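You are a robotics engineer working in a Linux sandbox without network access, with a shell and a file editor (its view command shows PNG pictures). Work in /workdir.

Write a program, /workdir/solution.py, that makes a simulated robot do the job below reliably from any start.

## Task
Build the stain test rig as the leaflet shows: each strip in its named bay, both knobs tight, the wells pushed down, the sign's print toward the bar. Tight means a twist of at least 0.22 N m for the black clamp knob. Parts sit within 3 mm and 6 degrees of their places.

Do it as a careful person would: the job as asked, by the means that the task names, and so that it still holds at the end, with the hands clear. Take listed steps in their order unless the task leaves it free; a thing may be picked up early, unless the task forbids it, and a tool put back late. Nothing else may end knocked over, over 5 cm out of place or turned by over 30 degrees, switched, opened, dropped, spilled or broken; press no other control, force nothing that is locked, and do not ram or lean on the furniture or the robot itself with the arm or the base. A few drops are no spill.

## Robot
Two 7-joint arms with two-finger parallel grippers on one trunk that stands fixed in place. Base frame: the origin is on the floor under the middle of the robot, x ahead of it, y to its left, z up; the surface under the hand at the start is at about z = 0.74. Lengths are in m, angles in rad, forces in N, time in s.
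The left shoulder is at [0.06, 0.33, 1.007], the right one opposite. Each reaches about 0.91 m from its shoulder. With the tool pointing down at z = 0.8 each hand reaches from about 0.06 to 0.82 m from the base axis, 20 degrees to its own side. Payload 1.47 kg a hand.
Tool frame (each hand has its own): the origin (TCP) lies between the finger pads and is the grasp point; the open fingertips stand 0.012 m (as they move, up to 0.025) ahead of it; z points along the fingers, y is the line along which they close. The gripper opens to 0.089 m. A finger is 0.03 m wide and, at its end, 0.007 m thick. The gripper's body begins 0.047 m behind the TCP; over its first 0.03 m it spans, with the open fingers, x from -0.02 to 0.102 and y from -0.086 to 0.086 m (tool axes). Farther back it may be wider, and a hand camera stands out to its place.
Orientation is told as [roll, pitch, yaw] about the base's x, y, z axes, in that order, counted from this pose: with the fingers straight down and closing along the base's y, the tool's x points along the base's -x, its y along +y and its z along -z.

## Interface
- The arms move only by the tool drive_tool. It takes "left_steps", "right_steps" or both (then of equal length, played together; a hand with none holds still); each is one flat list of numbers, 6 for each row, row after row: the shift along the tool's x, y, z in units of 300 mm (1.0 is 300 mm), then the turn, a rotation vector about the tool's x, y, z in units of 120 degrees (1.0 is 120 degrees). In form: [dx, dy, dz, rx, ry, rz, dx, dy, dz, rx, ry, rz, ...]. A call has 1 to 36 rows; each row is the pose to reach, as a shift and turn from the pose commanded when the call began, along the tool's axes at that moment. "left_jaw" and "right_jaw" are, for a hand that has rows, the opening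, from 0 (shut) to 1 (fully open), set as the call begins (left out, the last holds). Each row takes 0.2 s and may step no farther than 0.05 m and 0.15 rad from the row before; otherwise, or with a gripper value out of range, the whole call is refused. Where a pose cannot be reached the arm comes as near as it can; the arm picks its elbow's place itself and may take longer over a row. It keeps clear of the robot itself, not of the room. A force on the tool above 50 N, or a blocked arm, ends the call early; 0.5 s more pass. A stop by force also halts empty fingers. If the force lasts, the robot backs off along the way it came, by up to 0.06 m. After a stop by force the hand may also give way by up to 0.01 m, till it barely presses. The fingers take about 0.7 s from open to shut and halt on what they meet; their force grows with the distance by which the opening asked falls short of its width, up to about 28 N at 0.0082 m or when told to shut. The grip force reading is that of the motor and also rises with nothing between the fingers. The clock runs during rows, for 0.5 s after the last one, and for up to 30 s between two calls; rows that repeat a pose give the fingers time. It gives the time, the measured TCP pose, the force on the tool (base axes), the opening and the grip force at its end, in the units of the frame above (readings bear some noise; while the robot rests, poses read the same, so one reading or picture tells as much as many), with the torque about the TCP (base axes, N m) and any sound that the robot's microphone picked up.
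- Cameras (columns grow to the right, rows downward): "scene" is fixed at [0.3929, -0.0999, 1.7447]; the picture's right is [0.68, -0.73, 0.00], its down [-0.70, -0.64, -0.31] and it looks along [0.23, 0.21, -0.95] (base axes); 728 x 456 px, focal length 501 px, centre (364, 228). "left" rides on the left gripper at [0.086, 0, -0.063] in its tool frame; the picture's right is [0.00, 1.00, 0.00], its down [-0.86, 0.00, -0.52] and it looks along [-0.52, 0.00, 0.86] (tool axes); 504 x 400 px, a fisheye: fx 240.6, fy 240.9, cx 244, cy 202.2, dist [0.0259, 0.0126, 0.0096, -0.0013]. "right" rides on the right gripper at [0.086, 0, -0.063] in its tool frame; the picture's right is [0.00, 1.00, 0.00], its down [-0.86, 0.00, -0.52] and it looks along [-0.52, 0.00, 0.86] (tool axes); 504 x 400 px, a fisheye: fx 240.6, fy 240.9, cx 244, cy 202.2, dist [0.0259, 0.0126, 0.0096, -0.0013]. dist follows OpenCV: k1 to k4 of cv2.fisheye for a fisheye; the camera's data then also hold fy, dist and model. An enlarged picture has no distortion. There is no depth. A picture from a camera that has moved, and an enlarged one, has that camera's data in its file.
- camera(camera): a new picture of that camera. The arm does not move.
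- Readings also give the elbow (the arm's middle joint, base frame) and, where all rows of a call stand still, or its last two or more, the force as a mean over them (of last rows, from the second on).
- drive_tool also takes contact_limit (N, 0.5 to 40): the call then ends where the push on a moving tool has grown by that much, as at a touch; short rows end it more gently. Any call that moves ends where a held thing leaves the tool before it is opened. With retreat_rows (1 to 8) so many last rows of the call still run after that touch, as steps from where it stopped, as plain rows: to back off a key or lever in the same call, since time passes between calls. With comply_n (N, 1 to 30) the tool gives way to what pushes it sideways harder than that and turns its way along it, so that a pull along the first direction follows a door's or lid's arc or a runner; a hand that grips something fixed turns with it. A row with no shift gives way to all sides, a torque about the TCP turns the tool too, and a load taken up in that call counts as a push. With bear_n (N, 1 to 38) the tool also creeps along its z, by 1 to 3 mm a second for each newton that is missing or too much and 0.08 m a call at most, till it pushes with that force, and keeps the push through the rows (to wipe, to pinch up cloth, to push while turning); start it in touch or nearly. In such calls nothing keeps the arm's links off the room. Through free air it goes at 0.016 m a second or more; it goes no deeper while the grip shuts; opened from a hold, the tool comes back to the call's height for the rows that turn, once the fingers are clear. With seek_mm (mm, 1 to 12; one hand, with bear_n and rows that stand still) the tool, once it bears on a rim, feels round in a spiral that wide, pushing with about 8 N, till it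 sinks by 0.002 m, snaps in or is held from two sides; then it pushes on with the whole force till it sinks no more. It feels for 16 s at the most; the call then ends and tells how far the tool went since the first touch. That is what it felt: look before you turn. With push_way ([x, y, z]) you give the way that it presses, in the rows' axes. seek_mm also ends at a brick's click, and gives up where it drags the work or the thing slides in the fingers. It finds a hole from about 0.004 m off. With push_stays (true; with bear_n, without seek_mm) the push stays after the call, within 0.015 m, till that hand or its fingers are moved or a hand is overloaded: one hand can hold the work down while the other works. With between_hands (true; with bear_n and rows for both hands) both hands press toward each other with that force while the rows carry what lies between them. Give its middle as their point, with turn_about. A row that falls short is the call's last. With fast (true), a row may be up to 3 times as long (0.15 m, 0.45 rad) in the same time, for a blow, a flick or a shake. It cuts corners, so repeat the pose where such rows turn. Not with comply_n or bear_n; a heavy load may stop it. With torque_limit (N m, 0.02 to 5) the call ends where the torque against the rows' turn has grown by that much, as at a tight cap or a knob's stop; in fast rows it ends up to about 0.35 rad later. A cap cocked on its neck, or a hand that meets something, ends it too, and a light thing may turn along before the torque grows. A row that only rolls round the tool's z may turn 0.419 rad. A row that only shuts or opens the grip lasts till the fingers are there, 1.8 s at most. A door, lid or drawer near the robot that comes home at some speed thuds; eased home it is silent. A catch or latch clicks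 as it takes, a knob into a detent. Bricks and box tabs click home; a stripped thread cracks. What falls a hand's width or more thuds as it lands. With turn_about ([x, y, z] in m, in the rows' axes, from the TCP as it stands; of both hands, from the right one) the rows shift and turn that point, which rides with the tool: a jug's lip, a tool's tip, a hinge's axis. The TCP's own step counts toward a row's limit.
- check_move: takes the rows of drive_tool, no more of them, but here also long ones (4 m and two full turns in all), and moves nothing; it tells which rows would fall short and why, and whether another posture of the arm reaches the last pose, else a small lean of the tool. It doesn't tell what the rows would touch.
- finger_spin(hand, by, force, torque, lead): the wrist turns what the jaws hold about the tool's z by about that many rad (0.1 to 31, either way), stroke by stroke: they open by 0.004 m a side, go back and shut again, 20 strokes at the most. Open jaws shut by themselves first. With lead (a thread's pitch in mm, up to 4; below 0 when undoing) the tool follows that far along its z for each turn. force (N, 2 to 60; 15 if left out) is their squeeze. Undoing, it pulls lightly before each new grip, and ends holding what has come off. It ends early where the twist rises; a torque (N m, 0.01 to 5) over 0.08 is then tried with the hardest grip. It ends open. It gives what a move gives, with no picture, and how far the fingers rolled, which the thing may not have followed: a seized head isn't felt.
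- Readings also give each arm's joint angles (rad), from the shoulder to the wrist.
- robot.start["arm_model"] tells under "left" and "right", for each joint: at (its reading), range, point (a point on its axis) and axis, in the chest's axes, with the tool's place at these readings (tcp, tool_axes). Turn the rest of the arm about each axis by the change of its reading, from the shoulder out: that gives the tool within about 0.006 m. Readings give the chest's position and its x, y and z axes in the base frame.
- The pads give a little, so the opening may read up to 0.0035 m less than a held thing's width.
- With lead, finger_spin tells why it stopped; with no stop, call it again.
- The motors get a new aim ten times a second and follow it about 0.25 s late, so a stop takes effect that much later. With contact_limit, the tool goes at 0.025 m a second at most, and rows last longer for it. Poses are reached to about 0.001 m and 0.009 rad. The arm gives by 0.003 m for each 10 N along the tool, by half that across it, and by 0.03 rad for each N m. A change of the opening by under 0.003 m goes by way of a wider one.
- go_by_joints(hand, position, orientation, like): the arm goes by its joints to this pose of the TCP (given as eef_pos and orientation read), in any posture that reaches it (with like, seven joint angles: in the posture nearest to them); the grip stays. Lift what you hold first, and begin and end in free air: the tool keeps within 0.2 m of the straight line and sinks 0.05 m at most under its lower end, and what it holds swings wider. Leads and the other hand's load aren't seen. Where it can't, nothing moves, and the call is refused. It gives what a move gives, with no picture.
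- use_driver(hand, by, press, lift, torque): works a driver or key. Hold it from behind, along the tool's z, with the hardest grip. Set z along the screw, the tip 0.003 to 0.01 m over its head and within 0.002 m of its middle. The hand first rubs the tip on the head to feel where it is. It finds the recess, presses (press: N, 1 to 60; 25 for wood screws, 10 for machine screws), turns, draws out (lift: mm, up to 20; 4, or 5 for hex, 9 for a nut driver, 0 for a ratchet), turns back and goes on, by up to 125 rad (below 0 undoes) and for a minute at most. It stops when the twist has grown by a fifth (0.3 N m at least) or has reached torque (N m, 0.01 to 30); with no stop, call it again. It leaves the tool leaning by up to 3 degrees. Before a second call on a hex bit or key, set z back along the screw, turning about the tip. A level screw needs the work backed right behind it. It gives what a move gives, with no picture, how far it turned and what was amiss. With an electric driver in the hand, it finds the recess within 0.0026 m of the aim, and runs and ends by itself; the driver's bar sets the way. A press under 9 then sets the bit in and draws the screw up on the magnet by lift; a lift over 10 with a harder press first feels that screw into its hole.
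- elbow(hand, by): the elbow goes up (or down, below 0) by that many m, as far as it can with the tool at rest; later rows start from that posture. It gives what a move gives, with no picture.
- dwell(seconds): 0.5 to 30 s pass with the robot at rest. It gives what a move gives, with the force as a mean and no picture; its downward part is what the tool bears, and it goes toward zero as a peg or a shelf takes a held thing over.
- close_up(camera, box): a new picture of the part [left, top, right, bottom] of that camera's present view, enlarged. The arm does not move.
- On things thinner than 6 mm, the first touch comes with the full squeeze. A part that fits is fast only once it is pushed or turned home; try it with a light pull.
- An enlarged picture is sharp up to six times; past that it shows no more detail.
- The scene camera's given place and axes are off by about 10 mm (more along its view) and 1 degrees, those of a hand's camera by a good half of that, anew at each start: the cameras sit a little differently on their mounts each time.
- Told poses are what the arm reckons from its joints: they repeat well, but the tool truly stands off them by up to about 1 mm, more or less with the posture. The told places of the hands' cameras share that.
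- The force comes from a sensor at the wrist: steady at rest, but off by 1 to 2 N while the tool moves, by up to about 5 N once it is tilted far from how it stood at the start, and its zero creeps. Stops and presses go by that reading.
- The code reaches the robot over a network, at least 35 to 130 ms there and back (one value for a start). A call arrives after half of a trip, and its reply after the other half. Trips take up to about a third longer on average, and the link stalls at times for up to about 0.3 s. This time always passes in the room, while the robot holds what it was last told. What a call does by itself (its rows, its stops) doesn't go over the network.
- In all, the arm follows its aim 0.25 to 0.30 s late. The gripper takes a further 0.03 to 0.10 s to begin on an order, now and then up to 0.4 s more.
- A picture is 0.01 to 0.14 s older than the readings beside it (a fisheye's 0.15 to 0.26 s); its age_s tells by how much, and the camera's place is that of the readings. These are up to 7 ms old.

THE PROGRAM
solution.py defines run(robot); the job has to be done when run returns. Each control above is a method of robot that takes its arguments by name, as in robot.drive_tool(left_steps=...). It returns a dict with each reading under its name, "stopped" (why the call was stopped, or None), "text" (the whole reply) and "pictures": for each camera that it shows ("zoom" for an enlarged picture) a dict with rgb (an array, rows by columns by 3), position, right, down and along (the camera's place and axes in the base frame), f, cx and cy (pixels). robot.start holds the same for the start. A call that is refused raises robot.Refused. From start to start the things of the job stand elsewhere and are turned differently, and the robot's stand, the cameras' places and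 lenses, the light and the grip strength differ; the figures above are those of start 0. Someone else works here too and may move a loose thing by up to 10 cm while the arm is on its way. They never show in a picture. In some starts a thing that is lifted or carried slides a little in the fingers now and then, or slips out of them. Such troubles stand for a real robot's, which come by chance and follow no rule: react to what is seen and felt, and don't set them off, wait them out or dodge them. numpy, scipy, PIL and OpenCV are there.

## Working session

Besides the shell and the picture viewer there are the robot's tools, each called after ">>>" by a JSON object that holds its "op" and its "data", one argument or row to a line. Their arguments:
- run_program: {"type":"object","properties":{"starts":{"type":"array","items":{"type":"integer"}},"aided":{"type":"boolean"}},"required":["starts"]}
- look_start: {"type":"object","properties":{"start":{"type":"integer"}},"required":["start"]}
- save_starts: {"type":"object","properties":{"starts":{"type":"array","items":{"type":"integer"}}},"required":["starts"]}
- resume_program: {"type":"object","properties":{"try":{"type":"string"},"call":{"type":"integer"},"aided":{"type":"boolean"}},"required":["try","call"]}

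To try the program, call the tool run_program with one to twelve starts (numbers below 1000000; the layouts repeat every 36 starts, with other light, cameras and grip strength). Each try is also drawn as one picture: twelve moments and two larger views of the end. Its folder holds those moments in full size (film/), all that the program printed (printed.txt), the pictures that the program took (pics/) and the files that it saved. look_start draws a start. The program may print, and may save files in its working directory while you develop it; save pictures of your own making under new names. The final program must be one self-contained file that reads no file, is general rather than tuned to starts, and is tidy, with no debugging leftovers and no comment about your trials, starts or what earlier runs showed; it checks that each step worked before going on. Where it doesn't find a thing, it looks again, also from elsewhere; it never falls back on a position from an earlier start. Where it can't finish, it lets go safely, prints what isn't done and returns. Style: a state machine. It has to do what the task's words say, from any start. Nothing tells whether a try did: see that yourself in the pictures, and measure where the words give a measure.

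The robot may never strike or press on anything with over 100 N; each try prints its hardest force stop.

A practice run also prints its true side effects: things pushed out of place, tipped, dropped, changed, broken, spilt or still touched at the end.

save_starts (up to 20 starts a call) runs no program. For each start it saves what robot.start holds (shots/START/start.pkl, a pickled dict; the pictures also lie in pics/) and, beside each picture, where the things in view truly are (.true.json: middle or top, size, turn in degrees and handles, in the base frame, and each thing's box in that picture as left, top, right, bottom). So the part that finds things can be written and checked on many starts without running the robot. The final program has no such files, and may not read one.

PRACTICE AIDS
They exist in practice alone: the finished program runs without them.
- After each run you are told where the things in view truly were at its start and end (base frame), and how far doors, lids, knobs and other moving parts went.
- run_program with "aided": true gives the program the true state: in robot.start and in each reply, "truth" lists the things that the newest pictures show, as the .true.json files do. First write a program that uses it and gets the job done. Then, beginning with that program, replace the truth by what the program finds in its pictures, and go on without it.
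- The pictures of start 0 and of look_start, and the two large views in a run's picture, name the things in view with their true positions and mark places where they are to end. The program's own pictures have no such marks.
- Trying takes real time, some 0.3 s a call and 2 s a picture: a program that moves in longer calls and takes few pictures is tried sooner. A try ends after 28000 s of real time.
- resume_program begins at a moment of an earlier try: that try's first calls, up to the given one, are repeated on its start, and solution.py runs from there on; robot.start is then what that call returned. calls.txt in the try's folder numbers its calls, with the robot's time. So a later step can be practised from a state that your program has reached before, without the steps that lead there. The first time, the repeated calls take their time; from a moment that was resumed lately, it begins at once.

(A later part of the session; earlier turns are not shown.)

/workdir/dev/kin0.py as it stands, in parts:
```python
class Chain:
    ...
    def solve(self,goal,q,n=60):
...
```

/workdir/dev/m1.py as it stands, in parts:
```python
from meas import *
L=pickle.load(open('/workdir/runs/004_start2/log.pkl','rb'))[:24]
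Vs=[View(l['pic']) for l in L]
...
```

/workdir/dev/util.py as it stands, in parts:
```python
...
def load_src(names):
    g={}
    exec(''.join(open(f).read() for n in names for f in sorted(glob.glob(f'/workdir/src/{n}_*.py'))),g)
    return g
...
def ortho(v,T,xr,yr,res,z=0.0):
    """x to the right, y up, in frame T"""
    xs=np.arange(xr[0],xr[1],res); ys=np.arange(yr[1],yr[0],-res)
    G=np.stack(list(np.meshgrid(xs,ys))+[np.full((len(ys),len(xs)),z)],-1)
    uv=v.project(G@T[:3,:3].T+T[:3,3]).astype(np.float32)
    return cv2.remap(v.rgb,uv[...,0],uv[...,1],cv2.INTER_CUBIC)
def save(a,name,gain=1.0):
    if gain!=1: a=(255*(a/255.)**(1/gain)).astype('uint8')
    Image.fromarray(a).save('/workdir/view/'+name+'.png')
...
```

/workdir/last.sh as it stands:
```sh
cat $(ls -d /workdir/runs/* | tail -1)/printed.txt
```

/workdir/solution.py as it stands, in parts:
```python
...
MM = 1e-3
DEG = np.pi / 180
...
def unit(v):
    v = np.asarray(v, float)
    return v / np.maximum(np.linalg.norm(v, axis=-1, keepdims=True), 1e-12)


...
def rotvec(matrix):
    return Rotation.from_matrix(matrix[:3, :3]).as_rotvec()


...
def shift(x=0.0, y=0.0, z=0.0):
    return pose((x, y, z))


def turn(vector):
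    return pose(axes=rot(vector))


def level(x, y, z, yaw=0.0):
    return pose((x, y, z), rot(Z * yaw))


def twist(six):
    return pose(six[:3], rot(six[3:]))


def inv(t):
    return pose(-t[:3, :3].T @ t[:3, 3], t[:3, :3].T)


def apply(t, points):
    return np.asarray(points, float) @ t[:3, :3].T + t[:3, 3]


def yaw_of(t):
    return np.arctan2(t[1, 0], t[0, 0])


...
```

>>> {"op": "run_program", "data": {
  "starts": [2],
  "aided": true
}}

```text
start 2: the program ran to its end; ended at 82 s after 56 calls; force stops 0; side effects: none; picture: runs/005_start2/film.png
truly, at the start (base frame, m): test rig base middle [0.518, -0.085, 0.773], turned -92.0 degrees; plastic test strip middle [0.467, 0.178, 0.752], turned 139.0 degrees; pine test strip middle [0.609, 0.345, 0.752], turned -76.0 degrees; composite test strip middle [0.643, 0.173, 0.752], turned -94.0 degrees; red clamp bar middle [0.74, -0.121, 0.757], turned -85.0 degrees; white stain well middle [0.752, -0.388, 0.758], turned -113.0 degrees; white stain well middle [0.697, -0.435, 0.758], turned 95.0 degrees; white stain well middle [0.513, -0.38, 0.758], turned -48.0 degrees; yellow test sign middle [0.776, 0.183, 0.782], turned -69.0 degrees; black clamp knob middle [0.585, -0.475, 0.751], turned -138.0 degrees; black clamp knob middle [0.616, -0.311, 0.751], turned 32.0 degrees; pine bar rest middle [0.74, -0.121, 0.746], turned -85.0 degrees; leaflet middle [0.909, -0.158, 0.873], turned -87.0 degrees; east letter tile middle [0.543, -0.58, 0.75], turned -170.0 degrees; south letter tile middle [0.633, -0.58, 0.75], turned 5.0 degrees
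truly, at the end (base frame, m): test rig base middle [0.518, -0.085, 0.773], turned -92.0 degrees; plastic test strip middle [0.467, 0.178, 0.752], turned 139.0 degrees; pine test strip middle [0.609, 0.345, 0.752], turned -76.0 degrees; composite test strip middle [0.643, 0.173, 0.752], turned -94.0 degrees; red clamp bar middle [0.74, -0.121, 0.757], turned -85.0 degrees; white stain well middle [0.752, -0.388, 0.758], turned -113.0 degrees; white stain well middle [0.697, -0.435, 0.758], turned 95.0 degrees; white stain well middle [0.513, -0.38, 0.758], turned -48.0 degrees; yellow test sign middle [0.776, 0.183, 0.782], turned -69.0 degrees; black clamp knob middle [0.585, -0.475, 0.751], turned -138.0 degrees; black clamp knob middle [0.616, -0.311, 0.751], turned 32.0 degrees; east letter tile middle [0.543, -0.58, 0.75], turned -170.0 degrees; south letter tile middle [0.633, -0.58, 0.75], turned 5.0 degrees; orange compass point middle [0.551, -0.66, 0.75], turned 86.0 degrees; pine bar rest middle [0.74, -0.121, 0.746], turned -85.0 degrees
w 9 (right hand): the force on the tool changed by as much as was asked; the commanded pose now lies on the row's line, as far along as the tool got"]
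dwell t 62.0 p [ 0.3502 -0.3     0.7655]  F [0.4, 0.0, 0.2] M [-0.02, 0.01, 0.0] w 0.0356 0.1
  STOP stopped in row 9 (right hand): the force on the tool changed by as much as was asked; the commanded pose now lies on the row's line, as far along as the tool got
touch 0.020 t 65.9 p [ 0.3502 -0.2993  0.7662]  F [0.2, -0.2, 0.7] M [0.02, -0.01, -0.02] w 0.02 0.0
    ["right joints allow a turn about the tool's z of: [2.618, -3.665]", "stopped in row 9 (right hand): the force on the tool changed by as much as was asked; the commanded pose now lies on the row's line, as far along as the tool got"]
dwell t 67.0 p [ 0.3496 -0.3001  0.7665]  F [0.6, 0.2, -0.1] M [-0.02, 0.1, 0.0] w 0.02 0.1
  STOP stopped in row 9 (right hand): the force on the tool changed by as much as was asked; the commanded pose now lies on the row's line, as far along as the tool got
touch 0.003 t 70.9 p [ 0.3502 -0.2999  0.7658]  F [-0.2, -0.1, 0.5] M [-0.02, -0.02, -0.01] w 0.0024 0.2
    ["right joints allow a turn about the tool's z of: [2.618, -3.665]", "stopped in row 9 (right hand): the force on the tool changed by as much as was asked; the commanded pose now lies on the row's line, as far along as the tool got"]
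dwell t 72.0 p [ 0.3502 -0.2999  0.7658]  F [0.1, 0.0, 0.2] M [-0.03, -0.01, 0.0] w 0.0024 0.0
push t 73.2 p [ 0.3501 -0.2998  0.7657]  F [-2.2, 0.2, 5.2] M [-0.09, -0.03, -0.02] w 0.0024 0.3
push t 74.4 p [ 0.3501 -0.2998  0.7657]  F [-4.8, 0.0, 11.3] M [-0.14, -0.06, -0.03] w 0.0024 0.6
push t 75.6 p [ 0.3501 -0.2997  0.7656]  F [-6.8, -0.4, 17.3] M [-0.11, 0.01, -0.04] w 0.0024 0.1
  STOP stopped in row 3 (right hand): the force on the tool changed by as much as was asked; the commanded pose now lies on the row's line, as far along as the tool got
slow touch t 78.5 p [ 0.35   -0.2998  0.7659]  F [-0.1, -0.1, 0.1] M [0.03, -0.01, -0.01] w 0.0024 0.0
bear t 80.1 p [ 0.3502 -0.2996  0.7658]  F [-2.4, -0.2, 5.9] M [-0.05, -0.02, 0.0] w 0.002 0.0
    ["right joints allow a turn about the tool's z of: [2.618, -3.665]"]
dwell t 81.2 p [ 0.3502 -0.2996  0.7658]  F [-2.4, -0.1, 6.1] M [-0.06, -0.01, -0.01] w 0.002 0.1
right hand would fall short: row 1 (row 1: the arm is stretched; short by 0.146 m and 0.0 rad; no clear posture reaches the last pose from here) ['stopped', 'text', 'right hand would fall short', 'truth', 'pictures']
```

```bash
cd /workdir; ./last.sh | head -62 | cut -c1-260
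```

```text
J t 2.4 p [0.45   0.2497 0.9994] err mm [ 0.  -0.3 -0.6] mrad [ 2. -2.  1.] F [0.0, 0.1, 0.3] M [-0.02, -0.01, -0.02] w 0.0888 0.1
     q [-0.564, -0.344, 0.682, 2.211, 0.229, 1.208, -1.765] want [-0.631 -0.362  0.736  2.208  0.256  1.218 -1.791] elbow [0.027, 0.2699, 1.2971]
    []
J t 4.8 p [0.6509 0.3597 0.9   ] err mm [ 0.9 -0.3  0. ] mrad [ 2. -2. -1.] F [0.1, 0.1, 0.2] M [-0.02, 0.0, -0.01] w 0.0888 0.1
     q [0.571, 0.606, -0.796, 1.595, 0.464, 1.136, -1.855] want [ 0.537  0.585 -0.749  1.6    0.429  1.128 -1.835] elbow [0.246, 0.255, 1.2269]
    []
J t 7.1 p [0.35   0.33   0.9996] err mm [ 0.   0.  -0.4] mrad [ 0.  0. -3.] F [0.1, 0.0, 0.1] M [-0.01, 0.01, 0.01] w 0.0888 0.1
     q [-0.38, -0.688, 0.3, 2.513, 0.197, 1.299, -1.772] want [-0.399 -0.692  0.315  2.512  0.207  1.302 -1.779] elbow [-0.071, 0.261, 1.265]
    []
J t 10.2 p [ 0.3997 -0.3003  0.8994] err mm [-0.3 -0.3 -0.6] mrad [0. 0. 1.] F [0.2, 0.1, 0.5] M [-0.01, 0.03, -0.01] w 0.0888 0.1
     q [0.105, -0.349, -0.017, 2.595, -0.007, 0.894, -1.566] want [ 0.088 -0.348  0.     2.594  0.     0.896 -1.57 ] elbow [0.01, -0.3362, 1.3]
    []
J t 15.6 p [ 4.999e-01 -2.000e-04  8.997e-01] err mm [-0.1 -0.2 -0.3] mrad [-1.  2.  3.] F [0.0, 0.2, -0.4] M [-0.03, 0.01, -0.02] w 0.0888 0.1
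     q [0.646, 0.33, -0.002, 1.813, 0.002, 1.0, 2.496] want [ 0.644  0.328 -0.     1.816 -0.     0.998  2.5  ] elbow [0.1761, -0.2429, 1.267]
    []
J t 18.6 p [ 0.3498 -0.3004  0.8001] err mm [-0.2 -0.4  0.1] mrad [ 1. -0. -1.] F [-0.2, 0.3, 0.3] M [-0.04, -0.03, -0.01] w 0.0888 0.1
     q [0.108, -0.258, -0.007, 2.873, 0.0, 0.525, 0.497] want [ 0.103 -0.258 -0.     2.872 -0.     0.528  0.5  ] elbow [0.0361, -0.333, 1.304]
    []
dwell t 19.6 p [ 0.3501 -0.3001  0.8002] err mm [ 0.1 -0.1  0.2] mrad [ 1. -0. -1.] F [0.0, 0.3, -0.1] M [-0.04, 0.0, 0.0] w 0.0888 0.0
dwell t 20.7 p [ 0.3501 -0.3001  0.8002] err mm [ 0.1 -0.1  0.2] mrad [ 1. -0. -1.] F [0.0, 0.3, 0.1] M [-0.04, 0.0, 0.0] w 0.0888 0.1
corr t 21.7 p [ 0.3501 -0.3001  0.8002] err mm [ 0.1 -0.1  0.2] mrad [ 1. -0. -3.] F [0.0, 0.3, -0.2] M [-0.04, 0.0, -0.01] w 0.0888 0.0
corr t 22.7 p [ 0.3501 -0.3001  0.8002] err mm [ 0.1 -0.1  0.2] mrad [ 1. -0. -3.] F [0.1, 0.3, 0.1] M [-0.04, 0.0, 0.0] w 0.0888 0.0
corr t 23.7 p [ 0.3502 -0.3     0.799 ] err mm [ 0.2  0.  -1. ] mrad [-6.  5.  5.] F [0.2, 0.2, -0.2] M [-0.02, 0.03, 0.0] w 0.0888 0.0
corr t 24.7 p [ 0.3499 -0.2999  0.8005] err mm [-0.1  0.1  0.5] mrad [ 5. -2. -2.] F [0.4, 0.1, 0.0] M [-0.02, 0.05, 0.0] w 0.0888 0.1
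corr t 25.7 p [ 0.3501 -0.2998  0.8001] err mm [0.1 0.2 0.1] mrad [-3.  3. -2.] F [0.1, 0.1, 0.0] M [-0.01, 0.02, -0.01] w 0.0888 0.0
corr t 26.7 p [ 0.3498 -0.2999  0.8001] err mm [-0.2  0.1  0.1] mrad [ 5. -2.  7.] F [0.2, 0.1, -0.3] M [-0.02, 0.03, 0.0] w 0.0888 0.2
x1 t 27.7 p [ 0.3498 -0.2999  0.8001] err mm [-0.2  0.1  0.1] mrad [ 5. -2.  7.] F [0.5, 0.4, -0.2] M [-0.06, 0.07, 0.0] w 0.0888 0.0
x1 t 28.7 p [ 0.3509 -0.3007  0.8   ] err mm [ 0.9 -0.7  0. ] mrad [ 5. -2.  7.] F [-0.1, 0.2, -0.2] M [-0.03, -0.03, -0.01] w 0.0888 0.0
x1 t 29.7 p [ 0.3509 -0.3006  0.8   ] err mm [ 0.9 -0.6  0. ] mrad [ 5. -2.  7.] F [-0.2, 0.5, 0.0] M [-0.07, -0.04, 0.0] w 0.0888 0.0
x-1 t 30.8 p [ 0.3509 -0.3006  0.7999] err mm [ 0.9 -0.6 -0.1] mrad [ 5. -2.  7.] F [0.1, 0.6, -0.1] M [-0.1, 0.0, 0.0] w 0.0888 0.0
x-1 t 31.8 p [ 0.3497 -0.2998  0.8001] err mm [-0.3  0.2  0.1] mrad [ 5. -2.  7.] F [0.2, 0.0, -0.2] M [-0.01, 0.02, 0.0] w 0.0888 0.1
x-1 t 32.8 p [ 0.3497 -0.2998  0.8001] err mm [-0.3  0.2  0.1] mrad [ 5. -2.  7.] F [0.0, 0.2, -0.2] M [-0.03, -0.01, 0.0] w 0.0888 0.1
rz1 t 33.8 p [ 0.3497 -0.2998  0.8002] err mm [-0.3  0.2  0.2] mrad [ 5. -2.  7.] F [0.2, 0.1, -0.1] M [-0.01, 0.03, 0.0] w 0.0888 0.1
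rz1 t 34.8 p [ 0.3497 -0.2998  0.8001] err mm [-0.3  0.2  0.1] mrad [ 5. -2. -1.] F [0.1, 0.0, -0.1] M [0.01, -0.01, 0.0] w 0.0888 0.0
rz1 t 35.8 p [ 0.3497 -0.2998  0.8001] err mm [-0.3  0.2  0.1] mrad [ 5. -2. -1.] F [0.1, 0.1, -0.3] M [-0.02, 0.01, 0.01] w 0.0888 0.1
rz1 t 36.8 p [ 0.3497 -0.2998  0.8001] err mm [-0.3  0.2  0.1] mrad [ 5. -2. -1.] F [0.2, 0.0, 0.0] M [0.0, 0.02, 0.0] w 0.0888 0.1
rz-1 t 37.8 p [ 0.3497 -0.2998  0.8001] err mm [-0.3  0.2  0.1] mrad [ 5. -2. -1.] F [0.1, 0.1, -0.3] M [-0.02, 0.0, 0.0] w 0.0888 0.1
rz-1 t 38.8 p [ 0.3497 -0.2998  0.8001] err mm [-0.3  0.2  0.1] mrad [ 5. -2. -1.] F [0.1, 0.2, 0.2] M [-0.03, 0.01, 0.0] w 0.0888 0.1
rz-1 t 39.8 p [ 0.3497 -0.2998  0.8001] err mm [-0.3  0.2  0.1] mrad [ 5. -2. -1.] F [0.0, 0.2, 0.0] M [-0.03, -0.01, 0.0] w 0.0888 0.1
rz-1 t 40.8 p [ 0.3497 -0.2998  0.8001] err mm [-0.3  0.2  0.1] mrad [ 5. -2. -1.] F [0.2, 0.2, 0.1] M [-0.03, 0.02, 0.0] w 0.0888 0.1
  STOP stopped in row 11 (right hand): the force on the tool changed by as much as was asked; the commanded pose now lies on the row's line, as far along as the tool got
touch 0.089 t 45.2 p [ 0.3502 -0.2997  0.7536]  F [0.3, -0.1, 0.9] M [0.06, 0.01, -0.02] w 0.0888 0.1
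    ["right joints allow a turn about the tool's z of: [2.618, -3.491]", "stopped in row 11 (right hand): the force on the tool changed by as much as was asked; the commanded pose now lies on the row's line, as far along as the tool got"]
dwell t 46.3 p [ 0.3502 -0.2997  0.7536]  F [0.5, 0.0, 0.5] M [0.01, 0.02, -0.01] w 0.0888 0.1
  STOP stopped in row 10 (right hand): the force on the tool changed by as much as was asked; the commanded pose now lies on the row's line, as far along as the tool got
touch 0.070 t 50.6 p [ 0.35   -0.3004  0.7597]  F [-0.4, 0.0, 1.6] M [-0.05, 0.01, -0.01] w 0.07 0.2
    ["right joints allow a turn about the tool's z of: [2.618, -3.665]", "stopped in row 10 (right hand): the force on the tool changed by as much as was asked; the commanded pose now lies on the row's line, as far along as the tool got"]
dwell t 51.7 p [ 0.35   -0.3005  0.7597]  F [0.8, 0.4, 0.8] M [-0.06, 0.05, 0.0] w 0.07 0.7
  STOP stopped in row 9 (right hand): the force on the tool changed by as much as was asked; the commanded pose now lies on the row's line, as far along as the tool got
touch 0.050 t 55.9 p [ 0.3501 -0.3004  0.7637]  F [-0.7, -0.6, 2.3] M [-0.01, -0.03, -0.01] w 0.05 0.1
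    ["right joints allow a turn about the tool's z of: [2.618, -3.665]", "stopped in row 9 (right hand): the force on the tool changed by as much as was asked; the commanded pose now lies on the row's line, as far along as the tool got"]
dwell t 57.0 p [ 0.3501 -0.3004  0.7637]  F [-0.5, -0.4, 1.0] M [-0.01, -0.02, -0.01] w 0.05 0.5
  STOP stopped in row 9 (right hand): the force on the tool changed by as much as was asked; the commanded pose now lies on the row's line, as far along as the tool got
touch 0.036 t 60.9 p [ 0.3502 -0.3     0.7655]  F [-0.2, 0.3, 0.9] M [-0.06, -0.03, 0.0] w 0.0356 0.0
    ["right joints allow a turn about the tool's z of: [2.618, -3.665]", "stopped in row 9 (right hand): the force on the tool changed by as much as was asked; the commanded pose now lies on the row's line, as far along as the tool got"]
dwell t 62.0 p [ 0.3502 -0.3     0.7655]  F [0.4, 0.0, 0.2] M [-0.02, 0.01, 0.0] w 0.0356 0.1
  STOP stopped in row 9 (right hand): the force on the tool changed by as much as was asked; the commanded pose now lies on the row's line, as far along as the tool got
touch 0.020 t 65.9 p [ 0.3502 -0.2993  0.7662]  F [0.2, -0.2, 0.7] M [0.02, -0.01, -0.02] w 0.02 0.0
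    ["right joints allow a turn about the tool's z of: [2.618, -3.665]", "stopped in row 9 (right hand): the force on the tool changed by as much as was asked; the commanded pose now lies on the row's line, as far along as the tool got"]
dwell t 67.0 p [ 0.3496 -0.3001  0.7665]  F [0.6, 0.2, -0.1] M [-0.02, 0.1, 0.0] w 0.02 0.1
  STOP stopped in row 9 (right hand): the force on the tool changed by as much as was asked; the commanded pose now lies on the row's line, as far along as the tool got
touch 0.003 t 70.9 p [ 0.3502 -0.2999  0.7658]  F [-0.2, -0.1, 0.5] M [-0.02, -0.02, -0.01] w 0.0024 0.2
```

```bash
cd /workdir
cat > src/b_view.py <<'E'
# ------------------------------------------------------------------ pictures

@dataclass
class Mount:
    """How a camera truly sits, counted from its told pose."""
    fix: np.ndarray = field(default_factory=pose)


class View:
    """A picture with its lens, its camera's pose and the solids of the hand in front of it."""

    def __init__(self, picture, mount=None, hand=()):
        self.rgb = np.ascontiguousarray(picture["rgb"])
        self.size = np.array(self.rgb.shape[1::-1])
        self.focal = np.array([picture["f"], picture.get("fy", picture["f"])])
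        self.centre = np.array([picture["cx"], picture["cy"]]) - 0.5
        self.dist = picture["dist"] if picture.get("model") == "fisheye" else None
        u, _, vt = np.linalg.svd(np.column_stack([picture[k] for k in ("right", "down", "along")]))
        self.told = pose(picture["position"], u @ vt)
        self.mount = mount or Mount()
        self.hand = list(hand)

    @property
    def pose(self):
        return self.told @ self.mount.fix

    @property
    def eye(self):
        return self.pose[:3, 3]

    def lens(self, q):
        """Pixels of points given in the camera's frame."""
        if self.dist is None:
            return q[..., :2] / np.maximum(q[..., 2:], 1e-4) * self.focal + self.centre
        r = np.maximum(np.hypot(q[..., 0], q[..., 1]), 1e-9)
        a = np.minimum(np.arctan2(r, q[..., 2]), 1.6)
        k, s = self.dist, a * a
        bent = a * (1 + s * (k[0] + s * (k[1] + s * (k[2] + s * k[3]))))
        return q[..., :2] * (bent / r)[..., None] * self.focal + self.centre

    def project(self, points):
        return self.lens(apply(inv(self.pose), points))

    def holds(self, pixels, border=2):
        inside = (pixels > border).all(-1) & (pixels < self.size - 1 - border).all(-1)
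        if self.dist is not None:
            inside &= np.linalg.norm(pixels - self.centre, axis=-1) < 1.12 * self.focal[0] - border
        return inside

    def shows(self, points, solids=()):
        return self.holds(self.project(points)) & ~hidden(self.eye, points, self.hand + list(solids))

    def colours(self, pixels):
        """Colours at a two-dimensional array of pixels."""
        at = np.clip(pixels, -10, 10000).astype(np.float32)
        return cv2.remap(self.rgb.astype(np.float32), at[..., 0], at[..., 1], cv2.INTER_LINEAR,
                         borderMode=cv2.BORDER_REPLICATE)

    def colours_at(self, points):
        """Colours of those of the points that the picture shows."""
        points = points[self.shows(points)]
        return self.colours(self.project(points)[None])[0] if len(points) else np.zeros((0, 3))


def hidden(eye, points, solids):
    """Which points lie behind or in one of the convex solids, each given by its planes."""
    out = np.zeros(points.shape[:-1], bool)
    for planes in solids:
        near = planes[:, :3] @ eye + planes[:, 3] + 0.2 * MM
        far = points @ planes[:, :3].T + planes[:, 3] + 0.2 * MM
        cross = near / np.where(near == far, 1e-12, near - far)
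        enter = np.where(near > far, cross, 0).max(-1)
        leave = np.where(near < far, cross, 1).min(-1)
        out |= np.maximum(enter, 0) < np.minimum(leave, 1)
    return out


E
cat > src/c_shape.py <<'E'
# ------------------------------------------------------------------ shapes

# A tone is the way in which the colour changes from a body to what lies behind it.
ANY = (0.0, 0.0, 0.0)
DARK = (0.58, 0.58, 0.58)
RED = (-0.7, 0.6, 0.4)
YELLOW = (-0.35, -0.35, 0.87)


class Shape:
    """Edges to look for in pictures, and convex solids that hide what is behind them.

    An edge is five vectors: its two ends, the normals of its two faces, and its tone.
    """

    def __init__(self, edges=(), solids=(), creases=True):
        self.edges = np.array(edges, float).reshape(-1, 5, 3)
        self.solids = list(solids)
        self.creases = np.broadcast_to(creases, len(self.edges))

    def __add__(self, other):
        return Shape(np.concatenate([self.edges, other.edges]), self.solids + other.solids,
                     np.concatenate([self.creases, other.creases]))

    def at(self, t):
        edges = self.edges.copy()
        edges[:, :2] = apply(t, edges[:, :2])
        edges[:, 2:4] = edges[:, 2:4] @ t[:3, :3].T
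        return Shape(edges, [planes @ inv(t) for planes in self.solids], self.creases)

    def blank(self):
        return Shape(solids=self.solids)

    def outline(self, eye, count):
        """About `count` edge points that face the eye, with directions, outward ways and tones."""
        facing = np.einsum("nfk,nk->nf", self.edges[:, 2:4], unit(eye - self.edges[:, 0]))
        sharp = (self.edges[:, 2] * self.edges[:, 3]).sum(1) < 0.8
        rim = (facing[:, 0] > 0) != (facing[:, 1] > 0)
        keep = rim | (self.creases & sharp & (facing.min(1) > 0.08))
        edges, rim = self.edges[keep], rim[keep]
        way = edges[:, 1] - edges[:, 0]
        ends = np.r_[0, np.cumsum(np.linalg.norm(way, axis=1))]
        along = np.interp((np.arange(count) + 0.5) / count * ends[-1], ends, np.arange(len(ends)))
        i = along.astype(int)
        return (edges[i, 0] + way[i] * (along - i)[:, None], unit(way[i]),
                unit(edges[i, 2] + edges[i, 3]), edges[i, 4] * rim[i, None])


def solid(vertices, tone=ANY, creases=True):
    vertices = np.asarray(vertices, float)
    hull = ConvexHull(vertices)
    normals = hull.equations[:, :3]
    edges = [(*vertices[np.delete(corners, k)], normals[i], normals[j], tone)
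             for i, (corners, others) in enumerate(zip(hull.simplices, hull.neighbors))
             for k, j in enumerate(others) if j > i and normals[i] @ normals[j] < 0.99999]
    return Shape(edges, [np.unique(hull.equations.round(7), axis=0)], creases)


def corners(size, middle=(0, 0, 0)):
    return np.array(list(itertools.product((-0.5, 0.5), repeat=3))) * size + middle


def ring(radius, z=0.0, count=40):
    a = np.arange(count) * 2 * np.pi / count
    return np.column_stack([radius * np.cos(a), radius * np.sin(a), np.full(count, z)])


def lathe(profile, tone=ANY, count=40):
    return solid(np.vstack([ring(r, z, count) for r, z in profile]), tone)


def bore(radius, z):
    """The mouth of a round hole in a face at height z, which looks away from z = 0."""
    a = ring(radius, z)
    return Shape([(p, q, Z * np.sign(z), -unit((p + q) * (1, 1, 0)), ANY)
                  for p, q in zip(a, np.roll(a, 1, 0))])


def together(shapes):
    return sum(shapes, Shape())


def lattice(size, middle=(0, 0, 0), step=5 * MM):
    """Points on the faces of a box."""
    axes = [np.linspace(-0.5, 0.5, int(np.ceil(s / step)) + 1) for s in size]
    grid = np.stack(np.meshgrid(*axes), -1).reshape(-1, 3)
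    return grid[np.abs(grid).max(1) > 0.499] * size + middle


E
cat > src/d_kit.py <<'E'
# ------------------------------------------------------------------ the kit
# Each part's frame is at its middle. The rig's is in the middle of its plate's top face, with
# x along the row of bays and y from the labels to the sign's slot.

TABLE_Z = 0.74
PLATE = np.array([330, 160, 15]) * MM
STRIP = np.array([50, 90, 25]) * MM
BAR = np.array([320, 46, 10]) * MM
KNOB = np.array([36, 36, 22]) * MM
WELL = np.array([30, 30, 36]) * MM
SIGN = np.array([80, 3, 60]) * MM
STAND = np.array([100, 50, 24]) * MM
BOARD = np.array([420, 3, 280]) * MM
BOARD_LEAN = 20 * DEG
REST_HEIGHT = 12 * MM
ROW_Y, SLOT_Y, SLOT_DEPTH = -5 * MM, 68 * MM, 11 * MM
BAY_X = {"plastic": -76 * MM, "pine": 0.0, "composite": 76 * MM}
STUD_X, STUD_TOP = (-140 * MM, 140 * MM), 51 * MM
THREAD_PITCH = 1.25 * MM


def rig_shape():
    def fence(inner, start, end):
        section = ((0, 0), (5, 0), (5, 5.6), (2.5, 5.6), (0, 3.5))
        return np.array([(a, inner + u, z) for a in (start, end) for u, z in section]) * MM

    fences = [fence(46, -25, 25) * (1, s, 1) for s in (-1, 1)]
    fences += [fence(26, 29, 45)[:, [1, 0, 2]] * (r, s, 1) for r in (-1, 1) for s in (-1, 1)]
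    bay = together(solid(f, DARK, creases=False) for f in fences)
    slot = solid(corners((91 * MM, 16 * MM, SLOT_DEPTH), (0, SLOT_Y, SLOT_DEPTH / 2)), DARK, False)
    stud = (lathe(np.array([(9, 0), (9, 25)]) * MM, count=20)
            + lathe(np.array([(3.95, 25), (3.95, 49.2), (3, 51)]) * MM, count=20))
    return (slot + together(bay.at(shift(x, ROW_Y)) for x in BAY_X.values())
            + together(stud.at(shift(x, ROW_Y)) for x in STUD_X))


def bar_shape():
    holes = [(x, 16 * MM) for x in BAY_X.values()] + [(x, 5 * MM) for x in STUD_X]
    return solid(corners(BAR), RED) + together(bore(r, BAR[2] / 2).at(shift(x)) for x, r in holes)


def tube_shape(outer, inner, height, tone):
    return lathe([(outer, -height / 2), (outer, height / 2)], tone) + bore(inner, height / 2)


RIG_SHAPE = rig_shape()
BAR_SHAPE = bar_shape()
STRIP_SHAPE = solid(corners(STRIP))
KNOB_SHAPE = tube_shape(17.6 * MM, 4.2 * MM, KNOB[2], DARK)
WELL_SHAPE = tube_shape(15 * MM, 12 * MM, WELL[2], ANY)
SIGN_SHAPE = solid(corners(SIGN), YELLOW, creases=False)
BOARD_POSE = turn(-X * BOARD_LEAN) @ shift(0, BOARD[1] / 2, BOARD[2] / 2)
BOARD_SHAPE = solid(corners(BOARD), creases=False).at(BOARD_POSE)


E
cat > src/e_fit.py <<'E'
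# ------------------------------------------------------------------ fitting shapes to pictures

class Trace:
    """How strong an edge the picture shows at each offset across a shape's projected outline."""

    def __init__(self, view, shape, at, reach, solids=(), count=300):
        points, ways, outward, tones = shape.outline(apply(inv(at), view.eye), count)
        seen = view.shows(apply(at, points), shape.at(at).solids + list(solids))
        self.view, self.points = view, points[seen]
        if not seen.any():
            return
        self.pixels = view.project(apply(at, self.points))
        along = unit(view.project(apply(at, self.points + 1e-4 * ways[seen])) - self.pixels)
        out = view.project(apply(at, self.points + 1e-4 * outward[seen])) - self.pixels
        across = along[:, ::-1] * (1, -1)
        self.across = across * np.where((out * across).sum(1) < 0, -1, 1)[:, None]
        beside = apply(at, self.points) + 1e-4 * view.pose[:3, 0]
        self.scale = np.median(np.linalg.norm(view.project(beside) - self.pixels, axis=1)) / 1e-4
        self.reach = float(np.clip(np.ceil(reach * self.scale), 3, 70))
        self.offsets = np.arange(-self.reach - 2, self.reach + 2.1, 0.5)
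        grid = (self.pixels[:, None, None] + self.offsets[:, None, None] * self.across[:, None, None]
                + np.arange(-2, 3)[:, None] * along[:, None, None])
        colours = view.colours(grid.reshape(len(grid), -1, 2)).reshape(*grid.shape[:3], 3).mean(2)
        slope = 2 * ndimage.gaussian_filter1d(colours, 1.8, axis=1, order=1, mode="nearest")
        size = np.linalg.norm(slope, axis=2)
        toned = np.maximum(np.einsum("ndk,nk->nd", slope, tones[seen]), 0)
        self.strength = np.where(tones[seen].any(1)[:, None], toned, size)

    def moved(self, at):
        """How far the outline's points move across it when the shape stands at that pose."""
        return ((self.view.project(apply(at, self.points)) - self.pixels) * self.across).sum(1)

    def peaks(self):
        s = self.strength
        return (s * (s >= np.roll(s, 1, 1)) * (s > np.roll(s, -1, 1))
                * (np.abs(self.offsets) <= self.reach))

    def match(self):
        """The offset of the best edge near each point, and how far to trust it."""
        peaks = self.peaks()
        best = np.argmax(peaks * np.exp(-(self.offsets / self.reach) ** 2), 1)
        best, rows = np.clip(best, 1, len(self.offsets) - 2), np.arange(len(best))
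        before, top, after = (self.strength[rows, best + k] for k in (-1, 0, 1))
        fine = np.clip(0.25 * (before - after) / np.minimum(before - 2 * top + after, -1e-6), -1, 1)
        return self.offsets[best] + fine, np.clip((peaks[rows, best] - 1.5) / 4, 0, 1)

    def votes(self, at, steps, blur):
        """For each small change of pose, how much edge the outline would lie on."""
        rates = np.column_stack([self.moved(at @ twist(d)) for d in 1e-4 * np.eye(6)]) / 1e-4
        peaks = self.peaks() ** 2
        worth = ndimage.gaussian_filter1d(peaks / (peaks + 25), max(2.0, 2 * blur * self.scale), 1)
        index = np.rint(2 * (steps @ rates.T - self.offsets[0])).astype(int)
        return worth[np.arange(len(worth)), np.clip(index, 0, worth.shape[1] - 1)].sum(1)


@dataclass
class Fit:
    """A fitted pose, the share of the seen outline that lies on edges, and the share seen."""
    pose: np.ndarray
    support: float = 0.0
    seen: float = 0.0


def spread(x, y, z, about_x, about_y, about_z):
    """How far a pose may be off, in mm and degrees along and about its own axes."""
    return np.maximum(np.r_[np.array([x, y, z]) * MM, np.array([about_x, about_y, about_z]) * DEG], 1e-6)


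def traces_of(views, shape, at, reach, solids, count):
    traces = [Trace(view, shape, at, reach, solids, count) for view in views]
    return [t for t in traces if len(t.points) >= 8]


def settle(traces, pose_of, start):
    """The parameters, in units of their spread, that lay the traced outlines on their edges."""
    found, trust = (np.concatenate(a) for a in zip(*(t.match() for t in traces)))
    slack = np.concatenate([np.full(len(t.points), max(0.7, t.reach / 5)) for t in traces])

    def misses(values):
        at = pose_of(values)
        return np.concatenate([t.moved(at) for t in traces]) - found

    values = np.array(start, float)
    base = misses(values)
    rates = np.column_stack([misses(values + d) - base for d in 1e-3 * np.eye(len(values))]) / 1e-3
    for _ in range(10):
        miss = misses(values)
        weights = 0.5 * trust / (1 + (miss / slack) ** 2) ** 2 / slack ** 2
        values -= np.linalg.solve((rates.T * weights) @ rates + np.eye(len(values)),
                                  rates.T @ (weights * miss) + values)
    allowed = np.concatenate([np.full(len(t.points), max(1.0, 0.5 * MM * t.scale)) for t in traces])
    return values, float(np.mean((np.abs(misses(values)) < allowed) & (trust > 0.15)))


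def fit(views, shape, guess, doubt, solids=(), count=300):
    """Find the pose near `guess`, within about twice `doubt`, at which the pictures show the shape."""
    extent = np.abs(shape.edges[:, :2]).max((0, 1))
    levers = np.array([max(np.delete(extent, k)) for k in range(3)])
    reach = 2.5 * np.hypot(doubt[:3].max(), (doubt[3:] * levers).max())
    traces = traces_of(views, shape, guess, reach, solids, min(count, 400))
    if not traces:
        return Fit(guess)
    values, dice = np.zeros(6), np.random.default_rng(0)
    for width in (1.0, 0.4, 0.15):
        tries = values + np.vstack([np.zeros(6), dice.normal(0, width, (1500, 6))])
        votes = sum(t.votes(guess, tries * doubt, reach * width / 14) for t in traces)
        values = tries[np.argmax(votes * (1 - 0.004 * (tries ** 2).sum(1)))]
    for near in (max(reach / 5, 1.2 * MM), 1.2 * MM, 0.7 * MM):
        traces = traces_of(views, shape, guess @ twist(values * doubt), near, solids, count)
        if not traces:
            return Fit(guess)
        values, support = settle(traces, lambda v: guess @ twist(v * doubt), values)
    return Fit(guess @ twist(values * doubt), support, max(len(t.points) for t in traces) / count)


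def fit_mount(views, rig):
    """Calibrate the views' camera on the rig, seen with the hand turned several ways."""
    mount, on_table = views[0].mount, spread(10, 10, 0.05, 0.2, 0.2, 2)
    on_hand = spread(6, 6, 6, 0.7, 0.7, 0.7)

    def pose_of(values):
        mount.fix = twist(values[6:] * on_hand)
        return rig @ twist(values[:6] * on_table)

    marks, sightings = corners(PLATE * (0.6, 0.7, 0)), []
    for view in views:
        rough = fit([view], RIG_SHAPE, rig, spread(6, 6, 5, 0.3, 0.3, 1), count=600)
        found = fit([view], RIG_SHAPE, rough.pose, spread(1.5, 1.5, 3, 0.7, 0.7, 0.7), count=600)
        if found.support > 0.6:
            sightings.append((view, apply(inv(view.pose) @ found.pose, marks)))
    if len(sightings) < 3:
        return Fit(rig)

    def misses(values):
        at = pose_of(values)
        gaps = [(apply(view.pose, seen) - apply(at, marks)).ravel() for view, seen in sightings]
        return np.r_[np.concatenate(gaps) / MM, values]

    values = least_squares(misses, np.zeros(12), loss="soft_l1").x
    for near in (1.5 * MM, 0.8 * MM):
        traces = traces_of(views, RIG_SHAPE, pose_of(values), near, (), 600)
        values, support = settle(traces, pose_of, values)
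    return Fit(pose_of(values), support, 1.0)


E
cat >> dev/util.py <<'E'
def overlay(g,v,shape,T,sc=1,gain=1.3,col=(0,255,0),im=None,n=500,solids=()):
    if im is None: im=cv2.resize((255*(v.rgb/255.)**(1/gain)).astype('uint8'),None,fx=sc,fy=sc,interpolation=cv2.INTER_CUBIC)
    P=g['apply'](T,shape.outline(g['apply'](g['inv'](T),v.eye),n)[0])
    P=P[v.shows(P,shape.at(T).solids+list(solids))]
    for p in v.project(P):
        x,y=((p+.5)*sc).astype(int); im[y,x]=col
    return im
E
cat > dev/m2.py <<'E'
from util import *
import time
g=load_src('abcde'); globals().update(g)
L=pickle.load(open('/workdir/runs/004_start2/log.pkl','rb'))
for sel in (range(0,12,2),range(1,12,2),(1,5,9),range(12)):
    m=Mount(); Vs=[View(l['pic'],m) for l in L]
    t=time.time(); f=fit_mount([Vs[i] for i in sel],level(.521,-.083,.755,-91*DEG)); print(f.support,f.pose[:3,3],yaw_of(f.pose)/DEG,m.fix[:3,3]*1e3,rotvec(m.fix)*1e3,time.time()-t)
print(inv(L[0]['tool'])@Vs[0].told)
ims=[]
for i in (24,26,27,29):
    T=L[i]['tool']@pose((0,0,0),np.array([Y,Z,X]).T)
    o=ortho(Vs[i],T,(-.09,.09),(-.06,.04),0.0002,z=0.015)
    for a in range(-80,81,10): cv2.line(o,((a+90)*5,0),((a+90)*5,500),(0,160,160)); cv2.putText(o,str(a),((a+90)*5,12),0,.4,(0,255,255))
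    for a in range(-50,40,10): cv2.line(o,(0,(40-a)*5),(900,(40-a)*5),(0,160,160)); cv2.putText(o,str(a),(0,(40-a)*5),0,.4,(0,255,255))
    ims.append(o)
save(grid(ims,2),'a',1.8)
E
python3 dev/m2.py
```

```text
0.9333961671379202 [ 0.5174 -0.0849  0.755 ] -91.77709968544985 [-3.2962  0.1404 10.3144] [-4.8903 -2.4237 -2.6839] 0.7313003540039062
0.8847226526185311 [ 0.5174 -0.0848  0.755 ] -91.57644717502939 [-3.7619  0.1713 10.4132] [-4.1766 -0.024  -4.9999] 0.7367115020751953
0.901985111662531 [ 0.5174 -0.0849  0.755 ] -91.52527678318917 [-3.5586  0.576  10.6159] [-1.9674 -0.2972 -6.3118] 0.37020349502563477
0.9024960998439937 [ 0.5174 -0.0849  0.755 ] -91.62108136278299 [-3.7101  0.1608 10.4023] [-4.4489 -0.1419 -4.4156] 1.4463417530059814
[[-0.0017 -0.855  -0.5186  0.0867]
 [ 1.     -0.0008 -0.0019  0.0003]
 [ 0.0012 -0.5186  0.855  -0.0628]
 [ 0.      0.      0.      1.    ]]
```

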